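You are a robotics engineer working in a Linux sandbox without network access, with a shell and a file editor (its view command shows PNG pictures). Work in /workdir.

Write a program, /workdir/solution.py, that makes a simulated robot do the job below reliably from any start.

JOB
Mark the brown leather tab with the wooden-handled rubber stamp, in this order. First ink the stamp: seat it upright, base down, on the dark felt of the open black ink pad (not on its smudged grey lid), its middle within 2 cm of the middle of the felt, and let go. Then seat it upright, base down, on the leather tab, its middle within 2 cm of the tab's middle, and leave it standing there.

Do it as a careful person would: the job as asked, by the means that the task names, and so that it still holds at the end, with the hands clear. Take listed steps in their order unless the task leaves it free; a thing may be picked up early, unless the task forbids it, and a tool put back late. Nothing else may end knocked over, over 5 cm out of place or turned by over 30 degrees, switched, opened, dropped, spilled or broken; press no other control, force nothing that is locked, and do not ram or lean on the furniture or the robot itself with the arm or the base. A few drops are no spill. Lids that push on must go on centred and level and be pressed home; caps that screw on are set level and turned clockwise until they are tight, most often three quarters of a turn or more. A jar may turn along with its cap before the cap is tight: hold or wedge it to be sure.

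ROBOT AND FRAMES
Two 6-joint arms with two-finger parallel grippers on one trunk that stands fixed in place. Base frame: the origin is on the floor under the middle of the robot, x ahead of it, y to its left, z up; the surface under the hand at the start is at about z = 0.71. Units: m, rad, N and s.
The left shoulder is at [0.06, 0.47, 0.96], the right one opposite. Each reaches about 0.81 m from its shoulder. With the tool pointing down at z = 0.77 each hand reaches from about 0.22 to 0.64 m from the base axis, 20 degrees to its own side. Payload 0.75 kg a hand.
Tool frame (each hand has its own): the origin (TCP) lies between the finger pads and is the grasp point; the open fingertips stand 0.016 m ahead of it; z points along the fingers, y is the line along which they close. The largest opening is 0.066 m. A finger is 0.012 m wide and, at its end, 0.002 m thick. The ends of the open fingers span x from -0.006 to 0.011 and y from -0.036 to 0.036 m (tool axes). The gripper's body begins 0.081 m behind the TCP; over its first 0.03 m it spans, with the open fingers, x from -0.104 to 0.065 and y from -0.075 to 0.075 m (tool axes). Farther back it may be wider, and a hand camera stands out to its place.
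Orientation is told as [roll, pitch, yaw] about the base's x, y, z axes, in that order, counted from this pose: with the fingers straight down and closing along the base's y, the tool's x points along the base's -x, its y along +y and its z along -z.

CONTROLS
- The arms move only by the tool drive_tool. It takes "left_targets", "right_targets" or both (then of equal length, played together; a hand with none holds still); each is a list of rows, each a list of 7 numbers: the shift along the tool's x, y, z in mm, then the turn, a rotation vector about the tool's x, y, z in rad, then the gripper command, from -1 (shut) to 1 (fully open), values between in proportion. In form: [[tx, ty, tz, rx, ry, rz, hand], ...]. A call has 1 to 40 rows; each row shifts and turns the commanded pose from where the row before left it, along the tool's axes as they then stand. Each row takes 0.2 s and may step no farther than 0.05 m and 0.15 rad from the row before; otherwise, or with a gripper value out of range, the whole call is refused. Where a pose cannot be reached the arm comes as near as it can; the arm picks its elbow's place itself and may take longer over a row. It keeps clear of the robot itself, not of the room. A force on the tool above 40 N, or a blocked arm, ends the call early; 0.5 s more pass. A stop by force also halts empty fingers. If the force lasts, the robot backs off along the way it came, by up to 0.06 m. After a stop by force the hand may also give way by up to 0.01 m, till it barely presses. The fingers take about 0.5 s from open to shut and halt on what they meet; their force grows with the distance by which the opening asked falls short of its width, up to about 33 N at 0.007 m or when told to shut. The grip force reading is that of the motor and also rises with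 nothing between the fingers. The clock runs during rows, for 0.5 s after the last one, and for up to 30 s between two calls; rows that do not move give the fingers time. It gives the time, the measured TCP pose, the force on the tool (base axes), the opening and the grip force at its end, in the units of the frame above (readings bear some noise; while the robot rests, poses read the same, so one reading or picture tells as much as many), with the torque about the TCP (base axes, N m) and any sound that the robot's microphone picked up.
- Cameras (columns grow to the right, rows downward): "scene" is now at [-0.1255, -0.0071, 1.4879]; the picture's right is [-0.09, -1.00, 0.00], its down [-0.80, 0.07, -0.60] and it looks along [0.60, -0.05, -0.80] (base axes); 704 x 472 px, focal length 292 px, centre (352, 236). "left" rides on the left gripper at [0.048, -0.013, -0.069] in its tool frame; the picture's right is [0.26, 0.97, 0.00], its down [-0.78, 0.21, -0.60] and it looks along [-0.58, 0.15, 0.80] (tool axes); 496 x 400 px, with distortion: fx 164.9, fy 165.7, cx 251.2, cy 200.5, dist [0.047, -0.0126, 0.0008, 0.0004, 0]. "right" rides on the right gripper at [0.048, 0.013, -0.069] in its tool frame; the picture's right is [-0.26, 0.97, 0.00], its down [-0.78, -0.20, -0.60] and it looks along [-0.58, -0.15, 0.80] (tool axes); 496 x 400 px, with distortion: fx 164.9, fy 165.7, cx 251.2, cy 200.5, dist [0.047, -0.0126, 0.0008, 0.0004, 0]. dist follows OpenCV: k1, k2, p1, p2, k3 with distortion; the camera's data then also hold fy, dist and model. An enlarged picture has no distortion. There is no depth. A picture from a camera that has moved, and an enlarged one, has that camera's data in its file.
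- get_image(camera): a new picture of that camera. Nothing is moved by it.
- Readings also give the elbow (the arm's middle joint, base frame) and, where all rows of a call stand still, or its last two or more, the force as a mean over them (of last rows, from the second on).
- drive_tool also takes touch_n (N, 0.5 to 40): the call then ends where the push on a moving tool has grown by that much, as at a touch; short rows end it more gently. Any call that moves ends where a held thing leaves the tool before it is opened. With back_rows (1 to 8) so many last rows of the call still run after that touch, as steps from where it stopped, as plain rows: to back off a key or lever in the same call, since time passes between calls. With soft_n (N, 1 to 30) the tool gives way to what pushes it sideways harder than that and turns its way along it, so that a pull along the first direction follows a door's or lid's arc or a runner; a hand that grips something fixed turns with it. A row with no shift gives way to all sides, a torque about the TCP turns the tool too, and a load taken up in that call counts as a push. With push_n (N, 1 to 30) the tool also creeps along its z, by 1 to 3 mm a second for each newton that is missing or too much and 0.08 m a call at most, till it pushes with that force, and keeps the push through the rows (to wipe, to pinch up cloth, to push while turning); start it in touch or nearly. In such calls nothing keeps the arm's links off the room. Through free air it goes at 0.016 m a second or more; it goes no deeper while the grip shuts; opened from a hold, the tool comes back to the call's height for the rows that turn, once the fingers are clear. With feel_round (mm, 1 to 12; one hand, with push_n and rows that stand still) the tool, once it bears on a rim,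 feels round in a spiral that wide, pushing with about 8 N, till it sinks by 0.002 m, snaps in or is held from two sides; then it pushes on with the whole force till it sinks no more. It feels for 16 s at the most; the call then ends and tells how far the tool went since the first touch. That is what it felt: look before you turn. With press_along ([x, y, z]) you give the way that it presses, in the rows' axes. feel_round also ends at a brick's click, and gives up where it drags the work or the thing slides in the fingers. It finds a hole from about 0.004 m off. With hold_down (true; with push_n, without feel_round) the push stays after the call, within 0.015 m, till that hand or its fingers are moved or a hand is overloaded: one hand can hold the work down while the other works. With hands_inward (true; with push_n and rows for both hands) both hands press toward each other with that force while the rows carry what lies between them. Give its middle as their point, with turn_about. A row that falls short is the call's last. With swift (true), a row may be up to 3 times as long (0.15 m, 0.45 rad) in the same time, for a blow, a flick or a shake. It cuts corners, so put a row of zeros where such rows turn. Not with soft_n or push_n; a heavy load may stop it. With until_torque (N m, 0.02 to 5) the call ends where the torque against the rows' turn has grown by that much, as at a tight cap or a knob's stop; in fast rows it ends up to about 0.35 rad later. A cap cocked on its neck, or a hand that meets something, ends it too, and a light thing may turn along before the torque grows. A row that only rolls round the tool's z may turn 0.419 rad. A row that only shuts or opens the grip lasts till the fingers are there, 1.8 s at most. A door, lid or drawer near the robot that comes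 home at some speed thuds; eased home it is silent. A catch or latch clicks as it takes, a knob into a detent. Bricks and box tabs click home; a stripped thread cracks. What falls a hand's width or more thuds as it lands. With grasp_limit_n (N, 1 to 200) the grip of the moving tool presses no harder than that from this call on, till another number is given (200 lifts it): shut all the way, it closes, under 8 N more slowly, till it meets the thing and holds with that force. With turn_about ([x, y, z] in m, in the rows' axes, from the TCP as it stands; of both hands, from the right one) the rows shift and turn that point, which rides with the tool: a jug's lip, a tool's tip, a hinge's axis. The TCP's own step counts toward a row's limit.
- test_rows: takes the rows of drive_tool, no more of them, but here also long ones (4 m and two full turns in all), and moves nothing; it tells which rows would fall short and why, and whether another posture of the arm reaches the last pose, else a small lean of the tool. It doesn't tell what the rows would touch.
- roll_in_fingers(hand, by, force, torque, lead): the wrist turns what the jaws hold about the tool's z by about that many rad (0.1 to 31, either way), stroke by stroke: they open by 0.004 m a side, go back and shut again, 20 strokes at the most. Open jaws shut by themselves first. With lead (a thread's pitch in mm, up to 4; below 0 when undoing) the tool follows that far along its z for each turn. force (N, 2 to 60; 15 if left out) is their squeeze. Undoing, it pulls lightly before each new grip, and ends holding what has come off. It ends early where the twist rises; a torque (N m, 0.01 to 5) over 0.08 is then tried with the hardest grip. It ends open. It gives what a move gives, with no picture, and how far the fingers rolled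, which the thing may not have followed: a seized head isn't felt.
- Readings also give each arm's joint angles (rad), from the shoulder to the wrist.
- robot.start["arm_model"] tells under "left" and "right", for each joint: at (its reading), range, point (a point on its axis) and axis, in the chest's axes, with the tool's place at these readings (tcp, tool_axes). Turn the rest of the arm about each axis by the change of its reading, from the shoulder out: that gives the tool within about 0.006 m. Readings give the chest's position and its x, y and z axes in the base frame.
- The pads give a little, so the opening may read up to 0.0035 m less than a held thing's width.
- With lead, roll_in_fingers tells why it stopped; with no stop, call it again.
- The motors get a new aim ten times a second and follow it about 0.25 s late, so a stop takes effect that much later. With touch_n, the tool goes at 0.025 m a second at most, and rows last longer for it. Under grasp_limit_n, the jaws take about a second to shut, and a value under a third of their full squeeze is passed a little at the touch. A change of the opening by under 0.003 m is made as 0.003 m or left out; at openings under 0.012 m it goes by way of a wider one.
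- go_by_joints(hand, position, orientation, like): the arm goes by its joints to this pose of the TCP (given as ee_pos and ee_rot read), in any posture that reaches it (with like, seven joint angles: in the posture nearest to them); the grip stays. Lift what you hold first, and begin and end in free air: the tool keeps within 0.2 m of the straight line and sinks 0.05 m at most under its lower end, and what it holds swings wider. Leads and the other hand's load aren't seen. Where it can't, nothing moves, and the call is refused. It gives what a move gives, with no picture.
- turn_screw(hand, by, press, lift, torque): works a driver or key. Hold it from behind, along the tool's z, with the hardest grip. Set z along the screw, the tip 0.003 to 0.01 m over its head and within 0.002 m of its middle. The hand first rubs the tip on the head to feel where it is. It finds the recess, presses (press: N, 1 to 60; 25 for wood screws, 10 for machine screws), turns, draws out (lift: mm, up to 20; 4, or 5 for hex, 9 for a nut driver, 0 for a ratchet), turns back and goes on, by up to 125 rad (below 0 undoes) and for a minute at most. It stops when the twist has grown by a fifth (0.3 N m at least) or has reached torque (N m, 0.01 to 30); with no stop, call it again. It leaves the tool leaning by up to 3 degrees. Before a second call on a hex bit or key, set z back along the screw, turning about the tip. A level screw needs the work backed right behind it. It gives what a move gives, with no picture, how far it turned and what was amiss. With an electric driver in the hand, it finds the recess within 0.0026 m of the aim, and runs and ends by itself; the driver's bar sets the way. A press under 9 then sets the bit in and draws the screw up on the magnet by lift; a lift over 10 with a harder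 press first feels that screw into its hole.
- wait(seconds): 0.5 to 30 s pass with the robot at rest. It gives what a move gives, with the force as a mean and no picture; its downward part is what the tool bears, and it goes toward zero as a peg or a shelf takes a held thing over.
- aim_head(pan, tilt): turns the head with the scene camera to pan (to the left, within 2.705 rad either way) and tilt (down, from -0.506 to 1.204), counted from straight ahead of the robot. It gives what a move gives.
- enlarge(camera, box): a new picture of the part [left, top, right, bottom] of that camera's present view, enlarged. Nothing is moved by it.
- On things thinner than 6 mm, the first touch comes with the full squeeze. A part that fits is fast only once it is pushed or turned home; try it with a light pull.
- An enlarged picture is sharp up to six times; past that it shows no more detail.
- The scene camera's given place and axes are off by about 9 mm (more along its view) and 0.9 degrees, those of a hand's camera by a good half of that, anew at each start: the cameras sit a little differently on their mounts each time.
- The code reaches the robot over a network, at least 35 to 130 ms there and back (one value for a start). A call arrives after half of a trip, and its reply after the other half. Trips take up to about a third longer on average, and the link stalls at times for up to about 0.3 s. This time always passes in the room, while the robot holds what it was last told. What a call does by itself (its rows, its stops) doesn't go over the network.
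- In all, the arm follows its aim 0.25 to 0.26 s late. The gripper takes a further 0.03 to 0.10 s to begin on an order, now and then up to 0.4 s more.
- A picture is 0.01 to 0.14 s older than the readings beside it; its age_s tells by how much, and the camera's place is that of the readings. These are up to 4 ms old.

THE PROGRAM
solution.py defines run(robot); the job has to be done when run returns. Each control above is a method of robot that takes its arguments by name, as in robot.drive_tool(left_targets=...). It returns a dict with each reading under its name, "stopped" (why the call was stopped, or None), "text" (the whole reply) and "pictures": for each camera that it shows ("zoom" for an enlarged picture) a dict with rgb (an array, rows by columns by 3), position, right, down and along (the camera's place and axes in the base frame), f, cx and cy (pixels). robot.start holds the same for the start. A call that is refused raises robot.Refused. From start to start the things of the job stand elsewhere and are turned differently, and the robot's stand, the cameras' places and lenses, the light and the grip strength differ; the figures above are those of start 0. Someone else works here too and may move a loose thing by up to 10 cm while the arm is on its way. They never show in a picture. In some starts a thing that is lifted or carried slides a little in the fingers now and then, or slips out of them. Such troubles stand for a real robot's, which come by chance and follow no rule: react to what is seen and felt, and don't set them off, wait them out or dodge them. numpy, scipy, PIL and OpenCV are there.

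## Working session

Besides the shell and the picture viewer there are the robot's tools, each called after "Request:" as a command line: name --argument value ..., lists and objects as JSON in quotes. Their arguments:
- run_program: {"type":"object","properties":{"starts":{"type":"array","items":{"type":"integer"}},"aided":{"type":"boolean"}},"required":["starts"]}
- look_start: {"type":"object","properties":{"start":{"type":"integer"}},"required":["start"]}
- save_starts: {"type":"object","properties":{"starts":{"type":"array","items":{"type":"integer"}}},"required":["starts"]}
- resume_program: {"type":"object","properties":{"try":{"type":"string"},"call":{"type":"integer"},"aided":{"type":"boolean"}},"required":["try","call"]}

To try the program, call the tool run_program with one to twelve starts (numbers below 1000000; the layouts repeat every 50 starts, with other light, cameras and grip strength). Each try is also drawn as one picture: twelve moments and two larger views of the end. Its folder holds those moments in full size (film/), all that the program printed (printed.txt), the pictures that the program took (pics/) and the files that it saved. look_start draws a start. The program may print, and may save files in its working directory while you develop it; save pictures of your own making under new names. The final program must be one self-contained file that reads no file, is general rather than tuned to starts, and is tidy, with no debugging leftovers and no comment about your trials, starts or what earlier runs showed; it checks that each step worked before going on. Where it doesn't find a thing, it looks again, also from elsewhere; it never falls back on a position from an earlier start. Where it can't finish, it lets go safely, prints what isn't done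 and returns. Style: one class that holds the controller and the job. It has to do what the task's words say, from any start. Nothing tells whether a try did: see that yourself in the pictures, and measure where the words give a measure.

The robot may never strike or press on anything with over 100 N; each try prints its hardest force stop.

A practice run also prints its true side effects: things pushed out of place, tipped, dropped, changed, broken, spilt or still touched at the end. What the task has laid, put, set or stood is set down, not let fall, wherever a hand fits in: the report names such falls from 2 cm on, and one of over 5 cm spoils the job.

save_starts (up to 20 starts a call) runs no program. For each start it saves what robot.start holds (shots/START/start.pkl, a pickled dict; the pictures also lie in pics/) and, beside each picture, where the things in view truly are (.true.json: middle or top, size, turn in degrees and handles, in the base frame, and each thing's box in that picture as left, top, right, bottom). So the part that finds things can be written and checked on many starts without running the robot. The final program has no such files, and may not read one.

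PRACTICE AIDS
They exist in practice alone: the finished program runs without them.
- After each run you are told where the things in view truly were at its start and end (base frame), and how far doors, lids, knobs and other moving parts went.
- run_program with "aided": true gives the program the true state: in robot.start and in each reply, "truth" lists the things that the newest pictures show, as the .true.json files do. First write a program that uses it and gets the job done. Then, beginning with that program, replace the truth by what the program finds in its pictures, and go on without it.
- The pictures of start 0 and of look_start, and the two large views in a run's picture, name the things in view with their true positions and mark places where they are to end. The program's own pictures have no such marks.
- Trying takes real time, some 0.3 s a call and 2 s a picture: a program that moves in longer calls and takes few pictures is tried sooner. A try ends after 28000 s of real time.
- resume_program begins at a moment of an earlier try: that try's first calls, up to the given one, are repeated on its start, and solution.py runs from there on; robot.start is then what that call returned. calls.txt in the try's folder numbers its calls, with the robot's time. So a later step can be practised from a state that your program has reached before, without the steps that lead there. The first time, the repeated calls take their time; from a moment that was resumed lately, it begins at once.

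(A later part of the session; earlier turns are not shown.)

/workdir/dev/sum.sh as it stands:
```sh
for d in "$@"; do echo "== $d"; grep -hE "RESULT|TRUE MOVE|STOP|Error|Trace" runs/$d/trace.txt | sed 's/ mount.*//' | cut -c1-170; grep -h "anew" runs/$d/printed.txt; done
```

```bash
cd /workdir && sed -n 322,620p dev/job.py
```

```text
    skin = project(view, placed(PAD.skin, found.pose))
    tint = sample(view.tint, skin)
    bare = (likeness(tint, PAD.tint, PAD.tint_range) > 0.5) & (sample(view.clear, skin) > 0.99)
    felt, lid = (half[use] for half, use in zip(np.split(tint[:, 2], 2), np.split(bare, 2)))
    darker = np.median(lid) - np.median(felt) if min(len(felt), len(lid)) >= 3 else 0
    return found if trust + darker + found.score - other.score >= 0 else other


def fingertip_outline(view, pose):
    points, normals = [], []
    for side in (1, -1):
        corners = placed((FINGERTIP * [1, side, 1])[::side], pose)
        for a, b, count in zip(corners, corners[1:], (12, 6, 12)):
            way = project(view, b) - project(view, a)
            points += list(np.linspace(a, b, count + 4)[2:-2])
            normals += [1j * way / abs(way)] * count
    return np.array(points), np.array(normals)


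def camera_offset(view, tool):
    """How far a hand's camera sits from its told place (tool axes), from the open fingertips."""
    points, normals = fingertip_outline(view, tool)
    span = np.arange(-0.02, 0.0201, 0.001)
    shifts = np.array(list(product(span, span[6:-6], span[::2]))) @ tool[0].T
    pixels = project(view, points + shifts[:, None])
    outside, inside = (sample(view.tint[..., 2].copy(), pixels + k * normals) for k in (2.5, -2.5))
    guess = shifted(tool, shifts[np.clip(outside - inside, -0.5, 0.5).mean(1).argmax()])
    pose, match, _ = align(view, lambda at: fingertip_outline(view, at), guess,
                           (0.005,) * 3 + (1e-4,) * 3, reaches=(2, 2, 1.5))
    return (tool[1] - pose[1]) @ tool[0], match


# Arm postures

def attitude(heading, tilt):
    """The fingers down, leaning outward by tilt toward the heading (degrees)."""
    return turn(UP * np.radians(heading)) @ turn([0, -np.radians(tilt), 0]) @ DOWN


def parking(hand):
    return DOWN, np.array([0.36, 0.42 * SIDES[hand], 0.98])


def strain(hand, pose):
    """How awkward a tool pose is for the arm; infinite where it is out of reach or not clear."""
    upper, fore, wrist = 0.306, 0.300, 0.200
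    fingers = pose[0][:, 2]
    arm = pose[1] - wrist * fingers - [0.06, 0.47 * SIDES[hand], 0.96]
    reach = np.linalg.norm(arm)
    body = placed(BODY, pose)
    deck_gap = np.maximum(body[:, 0] - 0.165, body[:, 2] - 0.87).min()
    if not 0.15 < reach < 0.602 or deck_gap < 0 or body[:, 2].min() < TABLE + 0.025:
        return np.inf
    outward = arm * [1, 1, 0] / np.hypot(*arm[:2])
    slope = (np.arcsin(arm[2] / reach)
             - np.arccos((reach ** 2 + fore ** 2 - upper ** 2) / (2 * reach * fore)))
    forearm = outward * np.cos(slope) + UP * np.sin(slope)
    hinge = np.cross(forearm, fingers)
    hinge /= np.linalg.norm(hinge) + 1e-9
    cosines = forearm @ fingers, hinge[1] * outward[0] - hinge[0] * outward[1], hinge @ pose[0][:, 1]
    bend, twist, roll = np.arccos(np.clip(cosines, -1, 1))
    if not 0.3 < bend < 2.05 or twist > 1.6 or roll > 2.6:
        return np.inf
    terms = ((reach - 0.53) / 0.04, (0.7 - bend) / 0.25, twist, roll / 1.6, (0.04 - deck_gap) / 0.02,
             (reach - 0.565) / 0.009, (0.02 - deck_gap) / 0.006)
    return (np.maximum(terms, 0) ** 2).sum()


def way_strain(hand, start, end):
    """The strain at the end of a straight move, with that along it and its turn."""
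    cost = strain(hand, end)
    if cost < np.inf:
        cost += 0.5 * max(strain(hand, between(start, end, share)) for share in (0.25, 0.5, 0.75))
    return cost + (np.linalg.norm(turn_between(start[0], end[0])) / 2) ** 2


class StampJob:
    """Drives the arms and does the job. A step that fails raises RuntimeError and is begun anew."""

    JOINTS = [0, 1, 3, 4, 5, 6]
    PLAY = np.array([3, 17, 8, 2, 5, 4]) / 1000  # rad by which friction holds a joint behind its aim
    CAGED = np.array([0.001, 0, -0.010])  # the knob in the tool frame, deep between the fingers
    PINCHED = np.array([0.001, 0, 0.004])  # the same for a lying stamp, the tips clear of the table
    MIDDLE = np.eye(3), np.array([0.34, 0, TABLE])  # where both hands reach well
    LOOKOUTS = ((0.30, 0.15, 0), (0.30, 0.42, -75), (0.30, 0.15, -75), (0.36, 0.38, 0))
    CARRY = 0.038  # height of the carried stamp over the table
    TOLERANCE = 0.013  # how far from the middle the stamp may be seen to stand
    SCENE_SPREAD = (0.01, 0.01, 0.005, 0.01, 0.01, 0.2)
    HAND_SPREAD = (0.01, 0.01, 0.01, 0.06, 0.06, 0.2)
    ATTEMPTS = 14

    def __init__(self, robot):
        self.robot = robot
        self.reading = robot.start
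        self.arms = robot.start['arm_model']
        self.aim = {hand: self.tool(hand)[0] for hand in SIDES}
        self.slack = {hand: np.zeros(6) for hand in SIDES}
        self.grip = {hand: 1.0 for hand in SIDES}
        self.mount = {hand: (np.zeros(3), 0.0) for hand in SIDES}
        self.where = {}
        self.overview = []
        self.load = None
        self.plan = None
        self.failed = []

    # Moving

    def tool(self, hand):
        turned = Rotation.from_euler('xyz', self.reading[hand + '_ee_rot']).as_matrix()
        return turned @ DOWN, np.array(self.reading[hand + '_ee_pos'])

    def joints(self, hand):
        return np.array(self.reading[hand + '_joint angles'])[self.JOINTS]

    def jacobian(self, hand):
        arm, link = self.arms[hand], (np.eye(3), np.zeros(3))
        axes, points = [], []
        for i, angle in zip(self.JOINTS, self.joints(hand)):
            axis, point = np.array(arm['axis'][i]), np.array(arm['point'][i])
            axes.append(link[0] @ axis)
            points.append(placed(point, link))
            turned = turn(axis * (angle - arm['at'][i]))
            link = compose(link, (turned, point - turned @ point))
        return np.c_[np.cross(axes, placed(np.array(arm['tcp']), link) - points), axes].T

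    def drive(self, hand, twists, **options):
        """One call of drive_tool; each twist is a shift and a turn in base axes."""
        rows, aim, before = [], self.aim[hand], self.joints(hand)
        for twist in twists:
            rows.append([*(1000 * twist[:3] @ aim).tolist(), *(twist[3:] @ aim).tolist(),
                         self.grip[hand]])
            aim = turn(twist[3:]) @ aim
        self.reading = self.robot.drive_tool(**{hand + '_targets': rows}, **options)
        self.aim[hand] = aim
        moved = self.joints(hand) - before
        self.slack[hand] = np.where(np.abs(moved) > 0.0025, np.sign(moved) * self.PLAY,
                                    self.slack[hand])
        if self.reading['stopped'] or np.linalg.norm(turn_between(aim, self.tool(hand)[0])) > 0.07:
            self.aim[hand], self.slack[hand] = self.tool(hand)[0], np.zeros(6)
        if self.load and self.reading[self.load.hand + '_opening'] < 0.012:
            self.load = None
            raise RuntimeError('the stamp slipped out of the fingers')
        if self.reading['stopped']:
            raise RuntimeError(f"the {hand} arm was stopped: {self.reading['stopped']}")

    def step(self, hand, goal, stride):
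        """Go a short way, first taking up the friction play of the joints that change direction."""
        now, jacobian = self.tool(hand), self.jacobian(hand)
        twist = np.r_[goal[1] - now[1], turn_between(now[0], goal[0])]
        change = np.linalg.solve(jacobian.T @ jacobian + 1e-5 * np.eye(6), jacobian.T @ twist)
        slack = np.where(np.abs(change) > 0.002, np.sign(change) * self.PLAY, self.slack[hand])
        take_up = jacobian @ (slack - self.slack[hand])
        self.slack[hand] = slack
        count = int(max(np.linalg.norm(twist[:3]) / stride, np.linalg.norm(twist[3:]) / 0.13)) + 1
        self.drive(hand, [take_up] + [twist / count] * count)

    def move(self, hand, goal, within=0.004, stride=0.02):
        """Go straight to a tool pose, at stride metres a row, and close in on it by the readings."""
        start = self.tool(hand)
        legs = int(max(np.linalg.norm(goal[1] - start[1]) / (4 * stride),
                       np.linalg.norm(turn_between(start[0], goal[0])) / 0.8)) + 1
        for leg in range(1, legs + 5):
            if np.linalg.norm(goal[1] - self.tool(hand)[1]) < within and \
                    np.linalg.norm(turn_between(self.tool(hand)[0], goal[0])) < 10 * within:
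                return
            waypoint = between(start, goal, min(leg / legs, 1))
            self.step(hand, waypoint, stride)
            if np.linalg.norm(waypoint[1] - self.tool(hand)[1]) > 0.035:
                raise RuntimeError(f'the {hand} arm did not get where it was sent')

    def set_grip(self, hand, grip, force=200):
        self.grip[hand] = grip
        self.drive(hand, [np.zeros(6)] * (8 if force < 8 else 1), grasp_limit_n=force)

    def park(self, hand):
        """Open the empty hand and take it up and out to its side."""
        if self.grip[hand] < 1:
            self.set_grip(hand, 1.0)
        now = self.tool(hand)
        if now[1][2] < 0.86:
            self.move(hand, shifted(now, UP * (0.88 - now[1][2])), 0.012, 0.03)
        self.move(hand, parking(hand), 0.02, 0.045)

    # Looking

    def enlarged(self, camera, box):
        reply = self.robot.enlarge(camera=camera, box=[float(edge) for edge in box])
        return make_view(reply['pictures']['zoom'])

    def fingers(self, hand):
        finger = FINGER + [0, (self.reading[hand + '_opening'] - 0.066) / 2, 0]
        return [finger, finger * [1, -1, 1]]

    def look(self, hand):
        """A view from the hand's camera, set right against the fingertips."""
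        view, tool = self.enlarged(hand, (58, 0, 438, 302)), self.tool(hand)
        if self.grip[hand] == 1 and self.mount[hand][1] < 0.8:
            self.mount[hand] = max(self.mount[hand], camera_offset(view, tool), key=lambda m: m[1])
        view.eye += tool[0] @ self.mount[hand][0]
        return hiding(view, self.fingers(hand), tool)

    def scene_tile(self, camera, y):
        """An enlarged view of the table about this y, and the middle of what it shows."""
        middle = np.array([0.40, y, TABLE])
        pixel = project(camera, middle + UP * 0.02)
        rows, columns = camera.clear.shape
        half = 0.32 * camera.f * np.array([1, rows / columns])
        centre = np.clip([pixel.real, pixel.imag], half, [columns, rows] - half)
        return hiding(self.enlarged('scene', [*(centre - half), *(centre + half)]), [DECK]), middle

    def bare(self, view, *models):
        """The view without those of these things whose places are known."""
        for model in models:
            if model.name in self.where:
                view = hiding(view, model.parts, self.where[model.name])
        return view

    def scan(self, model, views, spread):
        """Search whole views for a thing, and note its pose if it is there."""
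        best = NOTHING
        for view, middle in views:
            span = np.arange(-0.27, 0.27, model.step)
            spots = grid(span, span) + middle
            if model is STAMP and PAD.name in self.where:
                on_pad = np.abs(placed(spots, inverse(self.where[PAD.name]))[:, :2]) < [0.054, 0.035]
                spots[on_pad.all(1), 2] += PAD.seat
            view = self.bare(view, STAMP) if model is TAB else view
            best = max(best, search(view, model, model.rests, spots, spread), key=lambda f: f.score)
        if best.score > model.found:
            self.where[model.name] = (felt_first(best, spread) if model is PAD else best).pose

    def survey(self):
        """Find the things afresh with the scene camera, the hands out of the way."""
        for hand in SIDES:
            self.park(hand)
        camera = make_view(self.robot.get_image(camera='scene')['pictures']['scene'])
        tiles = [self.scene_tile(camera, y) for y in (0.2, -0.2)]
        self.where = {}
        for model in (PAD, STAMP, TAB):
            self.scan(model, tiles, self.SCENE_SPREAD)
        self.overview = [self.bare(view, PAD, STAMP, TAB) for view, _ in tiles]

    def look_round(self, target):
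        """Seek the stamp and the target with the hands' cameras if the survey missed them."""
        for (x, y, heading), hand in product(self.LOOKOUTS, SIDES):
            missing = [model for model in (STAMP, target) if model.name not in self.where]
            if not missing:
                return
            turned, place = attitude(heading * SIDES[hand], 0), np.array([x, y * SIDES[hand], TABLE])
            self.move(hand, (turned, place + UP * 0.21), 0.02, 0.045)
            views = [(self.look(hand), place - 0.12 * turned[:, 0])]
            for model in missing:
                self.scan(model, views, self.HAND_SPREAD)
            self.park(hand)
        if target is TAB and STAMP.name in self.where:
            # A tab that shows nowhere may lie under the stamp; it is seen once that is lifted.
            self.where.setdefault(TAB.name, shifted(self.where[STAMP.name], -KNOB))
        for model in (STAMP, target):
            if model.name not in self.where:
                raise RuntimeError(f'the {model.name} was not found')

    def track(self, view, model):
        """Find a thing in a hand's view, near its noted pose or else farther off; note the new one."""
        noted = self.where[model.name]
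        middle = placed(model.skin.mean(0), noted) * [1, 1, 0] + UP * noted[1][2]

        def within(radius, turns):
            span = np.arange(-radius, radius, model.step)
            poses = [(turn(UP * np.radians(k * model.yaw_step)) @ noted[0], UP * lift)
                     for k in range(-turns, turns + 1) for lift in (-0.008, 0, 0.008)]
            return search(view, model, poses, grid(span, span) + middle, self.HAND_SPREAD)

        best = within(0.036, 1)
        near = best.score > model.found or (best.match > 0.7 and best.score > 0.3)
        if not near:
            # Glare can spoil the colours; in the very place, the outline alone will do.
            best = fit(view, model, noted, self.HAND_SPREAD)
            near = best.match > 0.58 and best.visible > 0.4 and apart(best.pose, noted) < 0.012
        if not near or best.score < 0.55:
            far = within(0.14, 180 // model.yaw_step)
            if far.score > max(0.62, near * (best.score + 0.1)):
                best, near = far, False
            elif not near:
                return False
        if model is PAD:
            best = felt_first(best, self.HAND_SPREAD, trust=0.2 * near)
        self.where[model.name] = best.pose
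        return True

    def look_past_load(self):
        """Measure how the stamp now sits in the fingers; give the view of what lies beyond it."""
        view, tool = self.look(self.load.hand), self.tool(self.load.hand)
        turned, knob = compose(tool, self.load.pose)
        opening = self.reading[self.load.hand + '_opening']
        slides = (0,) if abs(opening - self.load.opening) < 0.0007 else (0, 0.006, 0.012, 0.018)
        as_it_was = fit(view, STAMP, (turned, knob), (0.0007,) * 3 + (0.01,) * 3)
        best = max((fit(view, STAMP, (turn(tool[0][:, 1] * swing) @ turned, knob - UP * slide),
                        (0.003,) * 3 + (0.08,) * 3)
                    for slide, swing in product(slides, (0, -0.2, 0.2))), key=lambda f: f.match)
```

Request:
run_program --starts '[66,53,62,65,71,74]' --aided true

```text
start 66: the program ran to its end; ended at 169 s after 120 calls; force stops 0; side effects: none; picture: runs/014_start66/film.png
truly, at the start (base frame, m): rubber stamp middle [0.381, 0.28, 0.749], turned -90.0 degrees; ink pad top [0.519, -0.026, 0.724], turned -147.0 degrees; middle of the leather tab top [0.398, -0.231, 0.713], turned 2.0 degrees; leather tab middle [0.398, -0.231, 0.712], turned -88.0 degrees; ink pad middle [0.539, -0.056, 0.718], turned -147.0 degrees; snap tray middle [0.732, 0.173, 0.734], turned -90.0 degrees; zip bag middle [0.696, -0.041, 0.711], its own corners [[0.658, -0.079, 0.711], [0.716, -0.091, 0.711], [0.734, -0.008, 0.711], [0.675, 0.004, 0.711]], 100% lying open
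truly, at the end (base frame, m): rubber stamp middle [0.402, -0.232, 0.752], turned -89.0 degrees; ink pad top [0.519, -0.026, 0.724], turned -147.0 degrees; middle of the leather tab top [0.398, -0.231, 0.713], turned 2.0 degrees; leather tab middle [0.398, -0.231, 0.712], turned -88.0 degrees; zip bag middle [0.676, 0.473, 0.741], its own corners [[0.732, 0.483, 0.737], [0.682, 0.532, 0.746], [0.62, 0.464, 0.746], [0.674, 0.418, 0.746]], 100% lying open; zip bag middle [0.702, 0.476, 0.742], its own corners [[0.692, 0.414, 0.743], [0.755, 0.442, 0.744], [0.713, 0.535, 0.741], [0.651, 0.503, 0.751]], 100% lying open; zip bag middle [0.714, 0.41, 0.741], its own corners [[0.663, 0.457, 0.749], [0.657, 0.372, 0.732], [0.761, 0.363, 0.747], [0.768, 0.447, 0.739]], 100% lying open; zip bag middle [0.715, 0.525, 0.742], its own corners [[0.74, 0.464, 0.739], [0.78, 0.532, 0.74], [0.692, 0.583, 0.751], [0.655, 0.514, 0.751]], 100% lying open; zip bag middle [0.707, 0.554, 0.738], its own corners [[0.709, 0.492, 0.736], [0.765, 0.534, 0.738], [0.708, 0.61, 0.725], [0.653, 0.566, 0.724]], 97% lying open
The stamp stands on the ink pad.
The stamp stands on the leather tab.

start 53: the program ran to its end; ended at 155 s after 111 calls; force stops 0; side effects: none; picture: runs/014_start53/film.png
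truly, at the start (base frame, m): rubber stamp middle [0.325, 0.162, 0.749], turned -90.0 degrees; ink pad top [0.469, -0.123, 0.724], turned -59.0 degrees; middle of the leather tab top [0.469, -0.28, 0.713], turned 68.0 degrees; leather tab middle [0.469, -0.28, 0.712], turned -22.0 degrees; ink pad middle [0.5, -0.104, 0.718], turned -59.0 degrees; snap fastener middle [0.639, -0.168, 0.712], turned -53.0 degrees; snap fastener middle [0.628, -0.151, 0.712], turned -56.0 degrees; zip bag middle [0.646, -0.091, 0.711], its own corners [[0.608, -0.129, 0.711], [0.666, -0.141, 0.711], [0.684, -0.058, 0.711], [0.625, -0.046, 0.711]], 100% lying open; snap tray middle [0.682, 0.123, 0.734], turned -90.0 degrees
truly, at the end (base frame, m): rubber stamp middle [0.469, -0.283, 0.752], turned -23.0 degrees; ink pad top [0.469, -0.123, 0.724], turned -59.0 degrees; middle of the leather tab top [0.469, -0.28, 0.713], turned 68.0 degrees; leather tab middle [0.469, -0.28, 0.712], turned -22.0 degrees; zip bag middle [0.626, 0.423, 0.741], its own corners [[0.682, 0.433, 0.737], [0.632, 0.482, 0.746], [0.57, 0.414, 0.746], [0.624, 0.368, 0.746]], 100% lying open; zip bag middle [0.652, 0.426, 0.742], its own corners [[0.642, 0.364, 0.743], [0.705, 0.392, 0.744], [0.663, 0.485, 0.741], [0.601, 0.453, 0.751]], 100% lying open; zip bag middle [0.664, 0.36, 0.741], its own corners [[0.613, 0.407, 0.749], [0.607, 0.322, 0.732], [0.711, 0.313, 0.747], [0.718, 0.397, 0.739]], 100% lying open; zip bag middle [0.657, 0.504, 0.738], its own corners [[0.659, 0.442, 0.736], [0.715, 0.484, 0.738], [0.658, 0.56, 0.725], [0.603, 0.516, 0.724]], 97% lying open; zip bag middle [0.665, 0.475, 0.742], its own corners [[0.69, 0.414, 0.739], [0.73, 0.482, 0.74], [0.642, 0.533, 0.751], [0.605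, 0.464, 0.751]], 100% lying open; zip bag middle [0.687, 0.324, 0.742], its own corners [[0.693, 0.386, 0.738], [0.632, 0.354, 0.746], [0.678, 0.264, 0.739], [0.74, 0.299, 0.745]], 100% lying open; zip bag middle [0.7, 0.445, 0.74], its own corners [[0.703, 0.378, 0.738], [0.765, 0.43, 0.74], [0.699, 0.509, 0.747], [0.639, 0.455, 0.741]], 100% lying open; ink pad middle [0.5, -0.104, 0.718], turned -59.0 degrees; bag wad middle [0.704, 0.464, 0.726], turned -87.0 degrees; bag wad middle [0.704, 0.386, 0.726], turned -93.0 degrees; zip bag middle [0.721, 0.501, 0.743], its own corners [[0.682, 0.542, 0.748], [0.669, 0.483, 0.743], [0.757, 0.462, 0.743], [0.77, 0.521, 0.738]], 100% lying open
The stamp stands on the ink pad.
The stamp stands on the leather tab.

start 62: the program ran to its end; ended at 129 s after 88 calls; force stops 0; side effects: none; picture: runs/014_start62/film.png
truly, at the start (base frame, m): rubber stamp middle [0.318, 0.205, 0.749], turned -90.0 degrees; ink pad top [0.356, -0.083, 0.724], turned 31.0 degrees; middle of the leather tab top [0.381, -0.239, 0.713], turned 131.0 degrees; leather tab middle [0.381, -0.239, 0.712], turned 41.0 degrees; ink pad middle [0.338, -0.052, 0.718], turned 31.0 degrees; snap fastener middle [0.528, -0.201, 0.712], turned -56.0 degrees; snap fastener middle [0.539, -0.218, 0.712], turned -53.0 degrees; zip bag middle [0.546, -0.141, 0.711], its own corners [[0.508, -0.179, 0.711], [0.566, -0.191, 0.711], [0.584, -0.108, 0.711], [0.525, -0.096, 0.711]], 100% lying open; snap fastener middle [0.549, -0.201, 0.712], turned -85.0 degrees; snap fastener middle [0.561, -0.22, 0.712], turned -86.0 degrees; snap fastener middle [0.588, -0.149, 0.712], turned -44.0 degrees; snap fastener middle [0.593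, -0.167, 0.712], turned -64.0 degrees; snap fastener middle [0.591, -0.116, 0.712], turned -18.0 degrees; snap tray middle [0.582, 0.073, 0.734], turned -90.0 degrees; zip bag middle [0.587, 0.274, 0.742], its own corners [[0.593, 0.336, 0.738], [0.532, 0.304, 0.746], [0.578, 0.214, 0.739], [0.64, 0.249, 0.745]], 100% lying open; zip bag middle [0.564, 0.31, 0.741], its own corners [[0.513, 0.357, 0.749], [0.507, 0.272, 0.732], [0.611, 0.263, 0.747], [0.618, 0.348, 0.739]], 100% lying open
truly, at the end (base frame, m): rubber stamp middle [0.383, -0.243, 0.752], turned -140.0 degrees; ink pad top [0.357, -0.083, 0.724], turned 31.0 degrees; middle of the leather tab top [0.381, -0.239, 0.713], turned 131.0 degrees; zip bag middle [0.526, 0.373, 0.741], its own corners [[0.582, 0.384, 0.737], [0.532, 0.432, 0.746], [0.47, 0.364, 0.746], [0.524, 0.319, 0.746]], 100% lying open; zip bag middle [0.552, 0.376, 0.742], its own corners [[0.542, 0.314, 0.743], [0.605, 0.342, 0.744], [0.563, 0.436, 0.741], [0.501, 0.403, 0.751]], 100% lying open; zip bag middle [0.557, 0.454, 0.738], its own corners [[0.559, 0.392, 0.736], [0.615, 0.434, 0.738], [0.558, 0.51, 0.725], [0.503, 0.466, 0.724]], 97% lying open; zip bag middle [0.565, 0.425, 0.742], its own corners [[0.59, 0.364, 0.739], [0.63, 0.432, 0.74], [0.542, 0.483, 0.751], [0.505, 0.414, 0.751]], 100% lying open; leather tab middle [0.381, -0.239, 0.712], turned 41.0 degrees; zip bag middle [0.564, 0.31, 0.741], its own corners [[0.513, 0.357, 0.749], [0.507, 0.272, 0.732], [0.611, 0.263, 0.747], [0.618, 0.348, 0.739]], 100% lying open; zip bag middle [0.6, 0.395, 0.74], its own corners [[0.603, 0.328, 0.738], [0.665, 0.38, 0.74], [0.599, 0.459, 0.747], [0.539, 0.405, 0.741]], 100% lying open; zip bag middle [0.621, 0.451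, 0.743], its own corners [[0.582, 0.492, 0.748], [0.569, 0.433, 0.743], [0.657, 0.412, 0.743], [0.67, 0.471, 0.738]], 100% lying open; bag wad middle [0.604, 0.414, 0.726], turned -87.0 degrees; zip bag middle [0.587, 0.274, 0.742], its own corners [[0.593, 0.336, 0.738], [0.532, 0.304, 0.746], [0.578, 0.214, 0.739], [0.64, 0.249, 0.745]], 100% lying open; bag wad middle [0.604, 0.336, 0.726], turned -93.0 degrees; zip bag middle [0.636, 0.475, 0.738], its own corners [[0.609, 0.42, 0.738], [0.678, 0.43, 0.734], [0.665, 0.526, 0.744], [0.596, 0.518, 0.738]], 100% lying open; zip bag middle [0.65, 0.389, 0.741], its own corners [[0.65, 0.452, 0.737], [0.591, 0.413, 0.744], [0.647, 0.33, 0.737], [0.706, 0.37, 0.748]], 100% lying open
The stamp stands on the ink pad.
The stamp stands on the leather tab.

start 65: the program ran to its end; ended at 114 s after 82 calls; force stops 0; side effects: none; picture: runs/014_start65/film.png
truly, at the start (base frame, m): rubber stamp middle [0.368, 0.136, 0.749], turned -90.0 degrees; ink pad top [0.416, -0.06, 0.724], turned 168.0 degrees; middle of the leather tab top [0.45, -0.246, 0.713], turned -164.0 degrees; leather tab middle [0.45, -0.246, 0.712], turned 106.0 degrees; ink pad middle [0.408, -0.095, 0.718], turned 168.0 degrees; snap fastener middle [0.628, -0.251, 0.712], turned -55.0 degrees; snap fastener middle [0.639, -0.267, 0.712], turned -53.0 degrees; snap fastener middle [0.649, -0.25, 0.712], turned -85.0 degrees; snap fastener middle [0.661, -0.27, 0.712], turned -86.0 degrees; zip bag middle [0.646, -0.191, 0.711], its own corners [[0.608, -0.229, 0.711], [0.666, -0.241, 0.711], [0.684, -0.158, 0.711], [0.625, -0.145, 0.711]], 100% lying open; snap fastener middle [0.688, -0.199, 0.712], turned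 -44.0 degrees; snap fastener middle [0.693, -0.216, 0.712], turned -64.0 degrees; snap fastener middle [0.691, -0.166, 0.712], turned -18.0 degrees; zip bag middle [0.664, 0.26, 0.741], its own corners [[0.613, 0.307, 0.749], [0.607, 0.222, 0.732], [0.711, 0.213, 0.747], [0.717, 0.298, 0.739]], 100% lying open; snap tray middle [0.682, 0.024, 0.734], turned -90.0 degrees; zip bag middle [0.687, 0.224, 0.742], its own corners [[0.693, 0.286, 0.738], [0.632, 0.254, 0.746], [0.678, 0.165, 0.739], [0.74, 0.199, 0.745]], 100% lying open
truly, at the end (base frame, m): rubber stamp middle [0.452, -0.247, 0.752], turned -74.0 degrees; ink pad top [0.416, -0.06, 0.724], turned 168.0 degrees; middle of the leather tab top [0.45, -0.246, 0.713], turned -164.0 degrees; leather tab middle [0.45, -0.246, 0.712], turned 106.0 degrees; zip bag middle [0.626, 0.323, 0.741], its own corners [[0.682, 0.334, 0.737], [0.632, 0.382, 0.746], [0.57, 0.315, 0.746], [0.624, 0.269, 0.746]], 100% lying open; zip bag middle [0.657, 0.404, 0.738], its own corners [[0.659, 0.343, 0.736], [0.715, 0.384, 0.738], [0.658, 0.46, 0.725], [0.603, 0.416, 0.724]], 97% lying open; zip bag middle [0.652, 0.326, 0.742], its own corners [[0.642, 0.264, 0.743], [0.705, 0.292, 0.744], [0.663, 0.386, 0.741], [0.601, 0.353, 0.751]], 100% lying open; zip bag middle [0.665, 0.375, 0.742], its own corners [[0.69, 0.314, 0.739], [0.73, 0.383, 0.74], [0.642, 0.433, 0.751], [0.605, 0.364, 0.751]], 100% lying open; snap fastener middle [0.628, -0.251, 0.712], turned -55.0 degrees; snap fastener middle [0.639, -0.267, 0.712], turned -53.0 degrees; zip bag middle [0.664, 0.26, 0.741], its own corners [[0.613, 0.307, 0.749], [0.607, 0.222, 0.732], [0.711, 0.213, 0.747], [0.717, 0.298, 0.739]], 100% lying open; zip bag middle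 [0.7, 0.345, 0.74], its own corners [[0.703, 0.278, 0.738], [0.765, 0.33, 0.74], [0.699, 0.409, 0.747], [0.639, 0.355, 0.741]], 100% lying open; snap fastener middle [0.649, -0.25, 0.712], turned -85.0 degrees; snap fastener middle [0.661, -0.27, 0.712], turned -86.0 degrees; zip bag middle [0.721, 0.401, 0.743], its own corners [[0.682, 0.442, 0.748], [0.669, 0.383, 0.743], [0.757, 0.362, 0.743], [0.77, 0.421, 0.738]], 100% lying open; bag wad middle [0.704, 0.364, 0.726], turned -87.0 degrees
The stamp stands on the ink pad.
The stamp stands on the leather tab.

start 71: the program ran to its end; ended at 118 s after 82 calls; force stops 0; side effects: none; picture: runs/014_start71/film.png
truly, at the start (base frame, m): rubber stamp middle [0.324, 0.091, 0.749], turned -90.0 degrees; ink pad top [0.305, -0.033, 0.724], turned -139.0 degrees; middle of the leather tab top [0.287, -0.257, 0.713], turned 159.0 degrees; snap tray middle [0.532, 0.073, 0.734], turned -90.0 degrees; snap fastener middle [0.489, -0.218, 0.712], turned -53.0 degrees; snap fastener middle [0.478, -0.201, 0.712], turned -56.0 degrees; snap fastener middle [0.511, -0.22, 0.712], turned -86.0 degrees; snap fastener middle [0.499, -0.201, 0.712], turned -85.0 degrees; zip bag middle [0.496, -0.141, 0.711], its own corners [[0.458, -0.179, 0.711], [0.516, -0.191, 0.711], [0.534, -0.108, 0.711], [0.475, -0.096, 0.711]], 100% lying open; ink pad middle [0.329, -0.06, 0.718], turned -139.0 degrees; snap fastener middle [0.538, -0.149, 0.712], turned -44.0 degrees; shirt button middle [0.569, -0.187, 0.711], turned -6.0 degrees; shirt button middle [0.582, -0.211, 0.711], turned -41.0 degrees; leather tab middle [0.287, -0.257, 0.712], turned 69.0 degrees; snap fastener middle [0.548, -0.134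, 0.712], turned -17.0 degrees; shirt button middle [0.603, -0.196, 0.711], turned -82.0 degrees
truly, at the end (base frame, m): rubber stamp middle [0.287, -0.259, 0.752], turned -112.0 degrees; ink pad top [0.305, -0.033, 0.724], turned -139.0 degrees; middle of the leather tab top [0.287, -0.257, 0.713], turned 159.0 degrees; zip bag middle [0.476, 0.373, 0.741], its own corners [[0.532, 0.384, 0.737], [0.482, 0.432, 0.746], [0.42, 0.365, 0.746], [0.474, 0.319, 0.746]], 100% lying open; zip bag middle [0.502, 0.376, 0.742], its own corners [[0.492, 0.314, 0.743], [0.555, 0.342, 0.744], [0.513, 0.436, 0.741], [0.451, 0.403, 0.751]], 100% lying open; zip bag middle [0.507, 0.454, 0.738], its own corners [[0.509, 0.392, 0.736], [0.565, 0.434, 0.738], [0.508, 0.51, 0.725], [0.453, 0.466, 0.724]], 97% lying open; zip bag middle [0.515, 0.425, 0.742], its own corners [[0.54, 0.364, 0.739], [0.58, 0.432, 0.74], [0.492, 0.483, 0.751], [0.455, 0.414, 0.751]], 100% lying open; zip bag middle [0.514, 0.31, 0.741], its own corners [[0.463, 0.357, 0.749], [0.457, 0.272, 0.732], [0.561, 0.263, 0.747], [0.568, 0.348, 0.739]], 100% lying open; zip bag middle [0.55, 0.395, 0.74], its own corners [[0.553, 0.328, 0.738], [0.615, 0.38, 0.74], [0.549, 0.459, 0.747], [0.489, 0.405, 0.741]], 100% lying open; zip bag middle [0.571, 0.451, 0.743], its own corners [[0.532, 0.492, 0.748], [0.519, 0.433, 0.743], [0.607, 0.412, 0.743], [0.62, 0.471, 0.738]], 100% lying open; leather tab middle [0.287, -0.257, 0.712], turned 69.0 degrees; bag wad middle [0.554, 0.414, 0.726], turned -87.0 degrees; zip bag middle [0.537, 0.274, 0.742], its own corners [[0.543, 0.336, 0.738], [0.482, 0.304, 0.746], [0.528, 0.214, 0.739], [0.59, 0.249, 0.745]], 100% lying open; bag wad middle [0.554, 0.336, 0.726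], turned -93.0 degrees; zip bag middle [0.586, 0.475, 0.738], its own corners [[0.559, 0.42, 0.738], [0.628, 0.43, 0.734], [0.615, 0.526, 0.744], [0.546, 0.518, 0.738]], 100% lying open; zip bag middle [0.6, 0.389, 0.741], its own corners [[0.6, 0.452, 0.737], [0.541, 0.413, 0.744], [0.597, 0.33, 0.737], [0.656, 0.37, 0.748]], 100% lying open
The stamp stands on the ink pad.
The stamp stands on the leather tab.

start 74: the program ran to its end; ended at 119 s after 82 calls; force stops 0; side effects: none; picture: runs/014_start74/film.png
truly, at the start (base frame, m): rubber stamp middle [0.323, 0.064, 0.749], turned -90.0 degrees; ink pad top [0.377, -0.06, 0.724], turned 81.0 degrees; middle of the leather tab top [0.52, -0.178, 0.713], turned -36.0 degrees; leather tab middle [0.52, -0.178, 0.712], turned -126.0 degrees; snap fastener middle [0.578, -0.201, 0.712], turned -55.0 degrees; snap fastener middle [0.589, -0.217, 0.712], turned -53.0 degrees; snap fastener middle [0.599, -0.2, 0.712], turned -85.0 degrees; snap fastener middle [0.611, -0.22, 0.712], turned -86.0 degrees; ink pad middle [0.341, -0.054, 0.718], turned 81.0 degrees; zip bag middle [0.596, -0.141, 0.711], its own corners [[0.558, -0.179, 0.711], [0.616, -0.191, 0.711], [0.634, -0.108, 0.711], [0.575, -0.095, 0.711]], 100% lying open; snap fastener middle [0.643, -0.166, 0.712], turned -64.0 degrees; snap fastener middle [0.638, -0.149, 0.712], turned -44.0 degrees; snap fastener middle [0.648, -0.134, 0.712], turned -17.0 degrees; snap fastener middle [0.641, -0.116, 0.712], turned -18.0 degrees; snap tray middle [0.632, 0.074, 0.734], turned -90.0 degrees; shirt button middle [0.709, -0.108, 0.711], turned -24.0 degrees
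truly, at the end (base frame, m): rubber stamp middle [0.523, -0.179, 0.752], turned -127.0 degrees; ink pad top [0.377, -0.06, 0.724], turned 81.0 degrees; middle of the leather tab top [0.52, -0.178, 0.713], turned -37.0 degrees; zip bag middle [0.576, 0.373, 0.741], its own corners [[0.632, 0.384, 0.737], [0.582, 0.432, 0.746], [0.52, 0.365, 0.746], [0.574, 0.319, 0.746]], 100% lying open; zip bag middle [0.602, 0.376, 0.742], its own corners [[0.592, 0.314, 0.743], [0.655, 0.342, 0.744], [0.613, 0.436, 0.741], [0.551, 0.403, 0.751]], 100% lying open; zip bag middle [0.607, 0.454, 0.738], its own corners [[0.609, 0.393, 0.736], [0.665, 0.434, 0.738], [0.608, 0.51, 0.725], [0.553, 0.466, 0.724]], 97% lying open; zip bag middle [0.615, 0.425, 0.742], its own corners [[0.64, 0.364, 0.739], [0.68, 0.433, 0.74], [0.592, 0.483, 0.751], [0.555, 0.414, 0.751]], 100% lying open; zip bag middle [0.614, 0.31, 0.741], its own corners [[0.563, 0.357, 0.749], [0.557, 0.272, 0.732], [0.661, 0.263, 0.747], [0.667, 0.348, 0.739]], 100% lying open; zip bag middle [0.65, 0.395, 0.74], its own corners [[0.653, 0.328, 0.738], [0.715, 0.38, 0.74], [0.649, 0.459, 0.747], [0.589, 0.405, 0.741]], 100% lying open; bag wad middle [0.654, 0.414, 0.726], turned -87.0 degrees; zip bag middle [0.671, 0.451, 0.743], its own corners [[0.632, 0.492, 0.748], [0.619, 0.433, 0.743], [0.707, 0.412, 0.743], [0.72, 0.471, 0.738]], 100% lying open; zip bag middle [0.637, 0.274, 0.742], its own corners [[0.643, 0.336, 0.738], [0.582, 0.304, 0.746], [0.628, 0.215, 0.739], [0.69, 0.249, 0.745]], 100% lying open; leather tab middle [0.52, -0.178, 0.712], turned -127.0 degrees; bag wad middle [0.654, 0.336, 0.726], turned -93.0 degrees; snap fastener middle [0.589, -0.217, 0.712], turned -53.0 degrees; zip bag middle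 [0.686, 0.475, 0.738], its own corners [[0.659, 0.42, 0.738], [0.728, 0.43, 0.734], [0.715, 0.527, 0.744], [0.646, 0.518, 0.738]], 100% lying open
The stamp stands on the ink pad.
The stamp stands on the leather tab.
```

```bash
cd /workdir && sh dev/sum.sh $(cd runs; ls -d 014_*); grep -H "AIM off" runs/014_*/trace.txt; grep -H "^plan" runs/014_*/trace.txt | cut -c10-
```

```text
== 014_start53
RESULT ink pad True TRUE off [-1. -1.] yaw 2 tilt 0 seen [5] t 108.6
RESULT leather tab True TRUE off [ 0. -3.] yaw -1 tilt 0 seen [['ink pad', 'stamp']] t 155.2
== 014_start62
RESULT ink pad True TRUE off [-1. -1.] yaw -1 tilt 0 seen [1] t 69.3
RESULT leather tab True TRUE off [ 2. -4.] yaw -1 tilt 0 seen [['ink pad', 'stamp']] t 128.6
== 014_start65
RESULT ink pad True TRUE off [ 4. -1.] yaw 1 tilt 0 seen [4] t 62.8
RESULT leather tab True TRUE off [ 2. -1.] yaw 0 tilt 0 seen [['ink pad', 'stamp']] t 114.2
== 014_start66
RESULT ink pad True TRUE off [3. 7.] yaw -1 tilt 0 seen [7] t 114.0
RESULT leather tab True TRUE off [ 4. -1.] yaw -1 tilt 0 seen [['ink pad', 'stamp']] t 169.1
== 014_start71
RESULT ink pad True TRUE off [1. 0.] yaw 0 tilt 0 seen [2] t 58.5
RESULT leather tab True TRUE off [ 0. -2.] yaw -1 tilt 0 seen [['ink pad', 'stamp']] t 117.9
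== 014_start74
RESULT ink pad True TRUE off [ 2. -4.] yaw -1 tilt 0 seen [6] t 61.6
RESULT leather tab True TRUE off [ 3. -1.] yaw 0 tilt 0 seen [['ink pad', 'stamp']] t 118.9
runs/014_start53/trace.txt:  AIM off 0.052 step 53
runs/014_start66/trace.txt:  AIM off 0.051 step 60
runs/014_start71/trace.txt:  AIM off 0.050 step 50
runs/014_start74/trace.txt:  AIM off 0.056 step 22
start53/trace.txt:plan left -15 8 1.4 direct False 1.6s t 6.8
start53/trace.txt:plan left -15 8 -4.8 direct False 0.5s t 25.4
start53/trace.txt:plan right 15 8 2.1 direct True 0.3s t 54.4
start53/trace.txt:plan right 15 8 -4.0 direct True 0.5s t 74.0
start53/trace.txt:plan right 15 0 0.5 direct True 0.5s t 108.6
start53/trace.txt:plan right 15 0 -5.6 direct True 0.5s t 126.8
start62/trace.txt:plan left 15 16 5.5 direct True 1.4s t 7.4
start62/trace.txt:plan left 15 24 4.9 direct True 0.4s t 27.1
start62/trace.txt:plan left 15 24 2.9 direct True 0.4s t 29.0
start62/trace.txt:plan right 45 0 0.2 direct True 0.2s t 69.3
start62/trace.txt:plan right 45 0 -5.7 direct True 0.2s t 89.9
start62/trace.txt:plan right 45 0 -5.8 direct True 0.1s t 91.6
start65/trace.txt:plan left -120 24 7.4 direct True 0.9s t 7.1
start65/trace.txt:plan left -120 24 1.3 direct True 0.5s t 28.8
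start65/trace.txt:plan right 75 8 1.1 direct True 0.4s t 62.8
start65/trace.txt:plan right 75 8 -4.9 direct True 0.6s t 82.9
start66/trace.txt:plan left -30 8 2.3 direct False 2.0s t 7.1
start66/trace.txt:plan left -30 8 -3.9 direct False 0.4s t 24.6
start66/trace.txt:plan right 90 32 7.2 direct True 0.1s t 56.5
start66/trace.txt:plan right 90 32 0.9 direct True 0.4s t 78.0
start66/trace.txt:plan right 45 32 9.0 direct True 0.2s t 114.0
start66/trace.txt:plan right 45 24 2.6 direct True 0.3s t 132.0
start66/trace.txt:plan right 45 24 0.5 direct True 0.2s t 133.6
start71/trace.txt:plan left -30 8 0.8 direct True 0.2s t 7.7
start71/trace.txt:plan left -30 8 -5.2 direct True 0.2s t 27.0
start71/trace.txt:plan right 45 0 0.6 direct True 0.4s t 58.5
start71/trace.txt:plan right 45 0 -5.5 direct True 0.2s t 79.6
start74/trace.txt:plan right 60 16 1.3 direct True 0.2s t 7.2
start74/trace.txt:plan right 60 16 -4.7 direct True 0.2s t 31.4
start74/trace.txt:plan right 60 8 0.4 direct True 0.2s t 61.6
start74/trace.txt:plan right 60 8 -5.5 direct True 0.2s t 82.1
```

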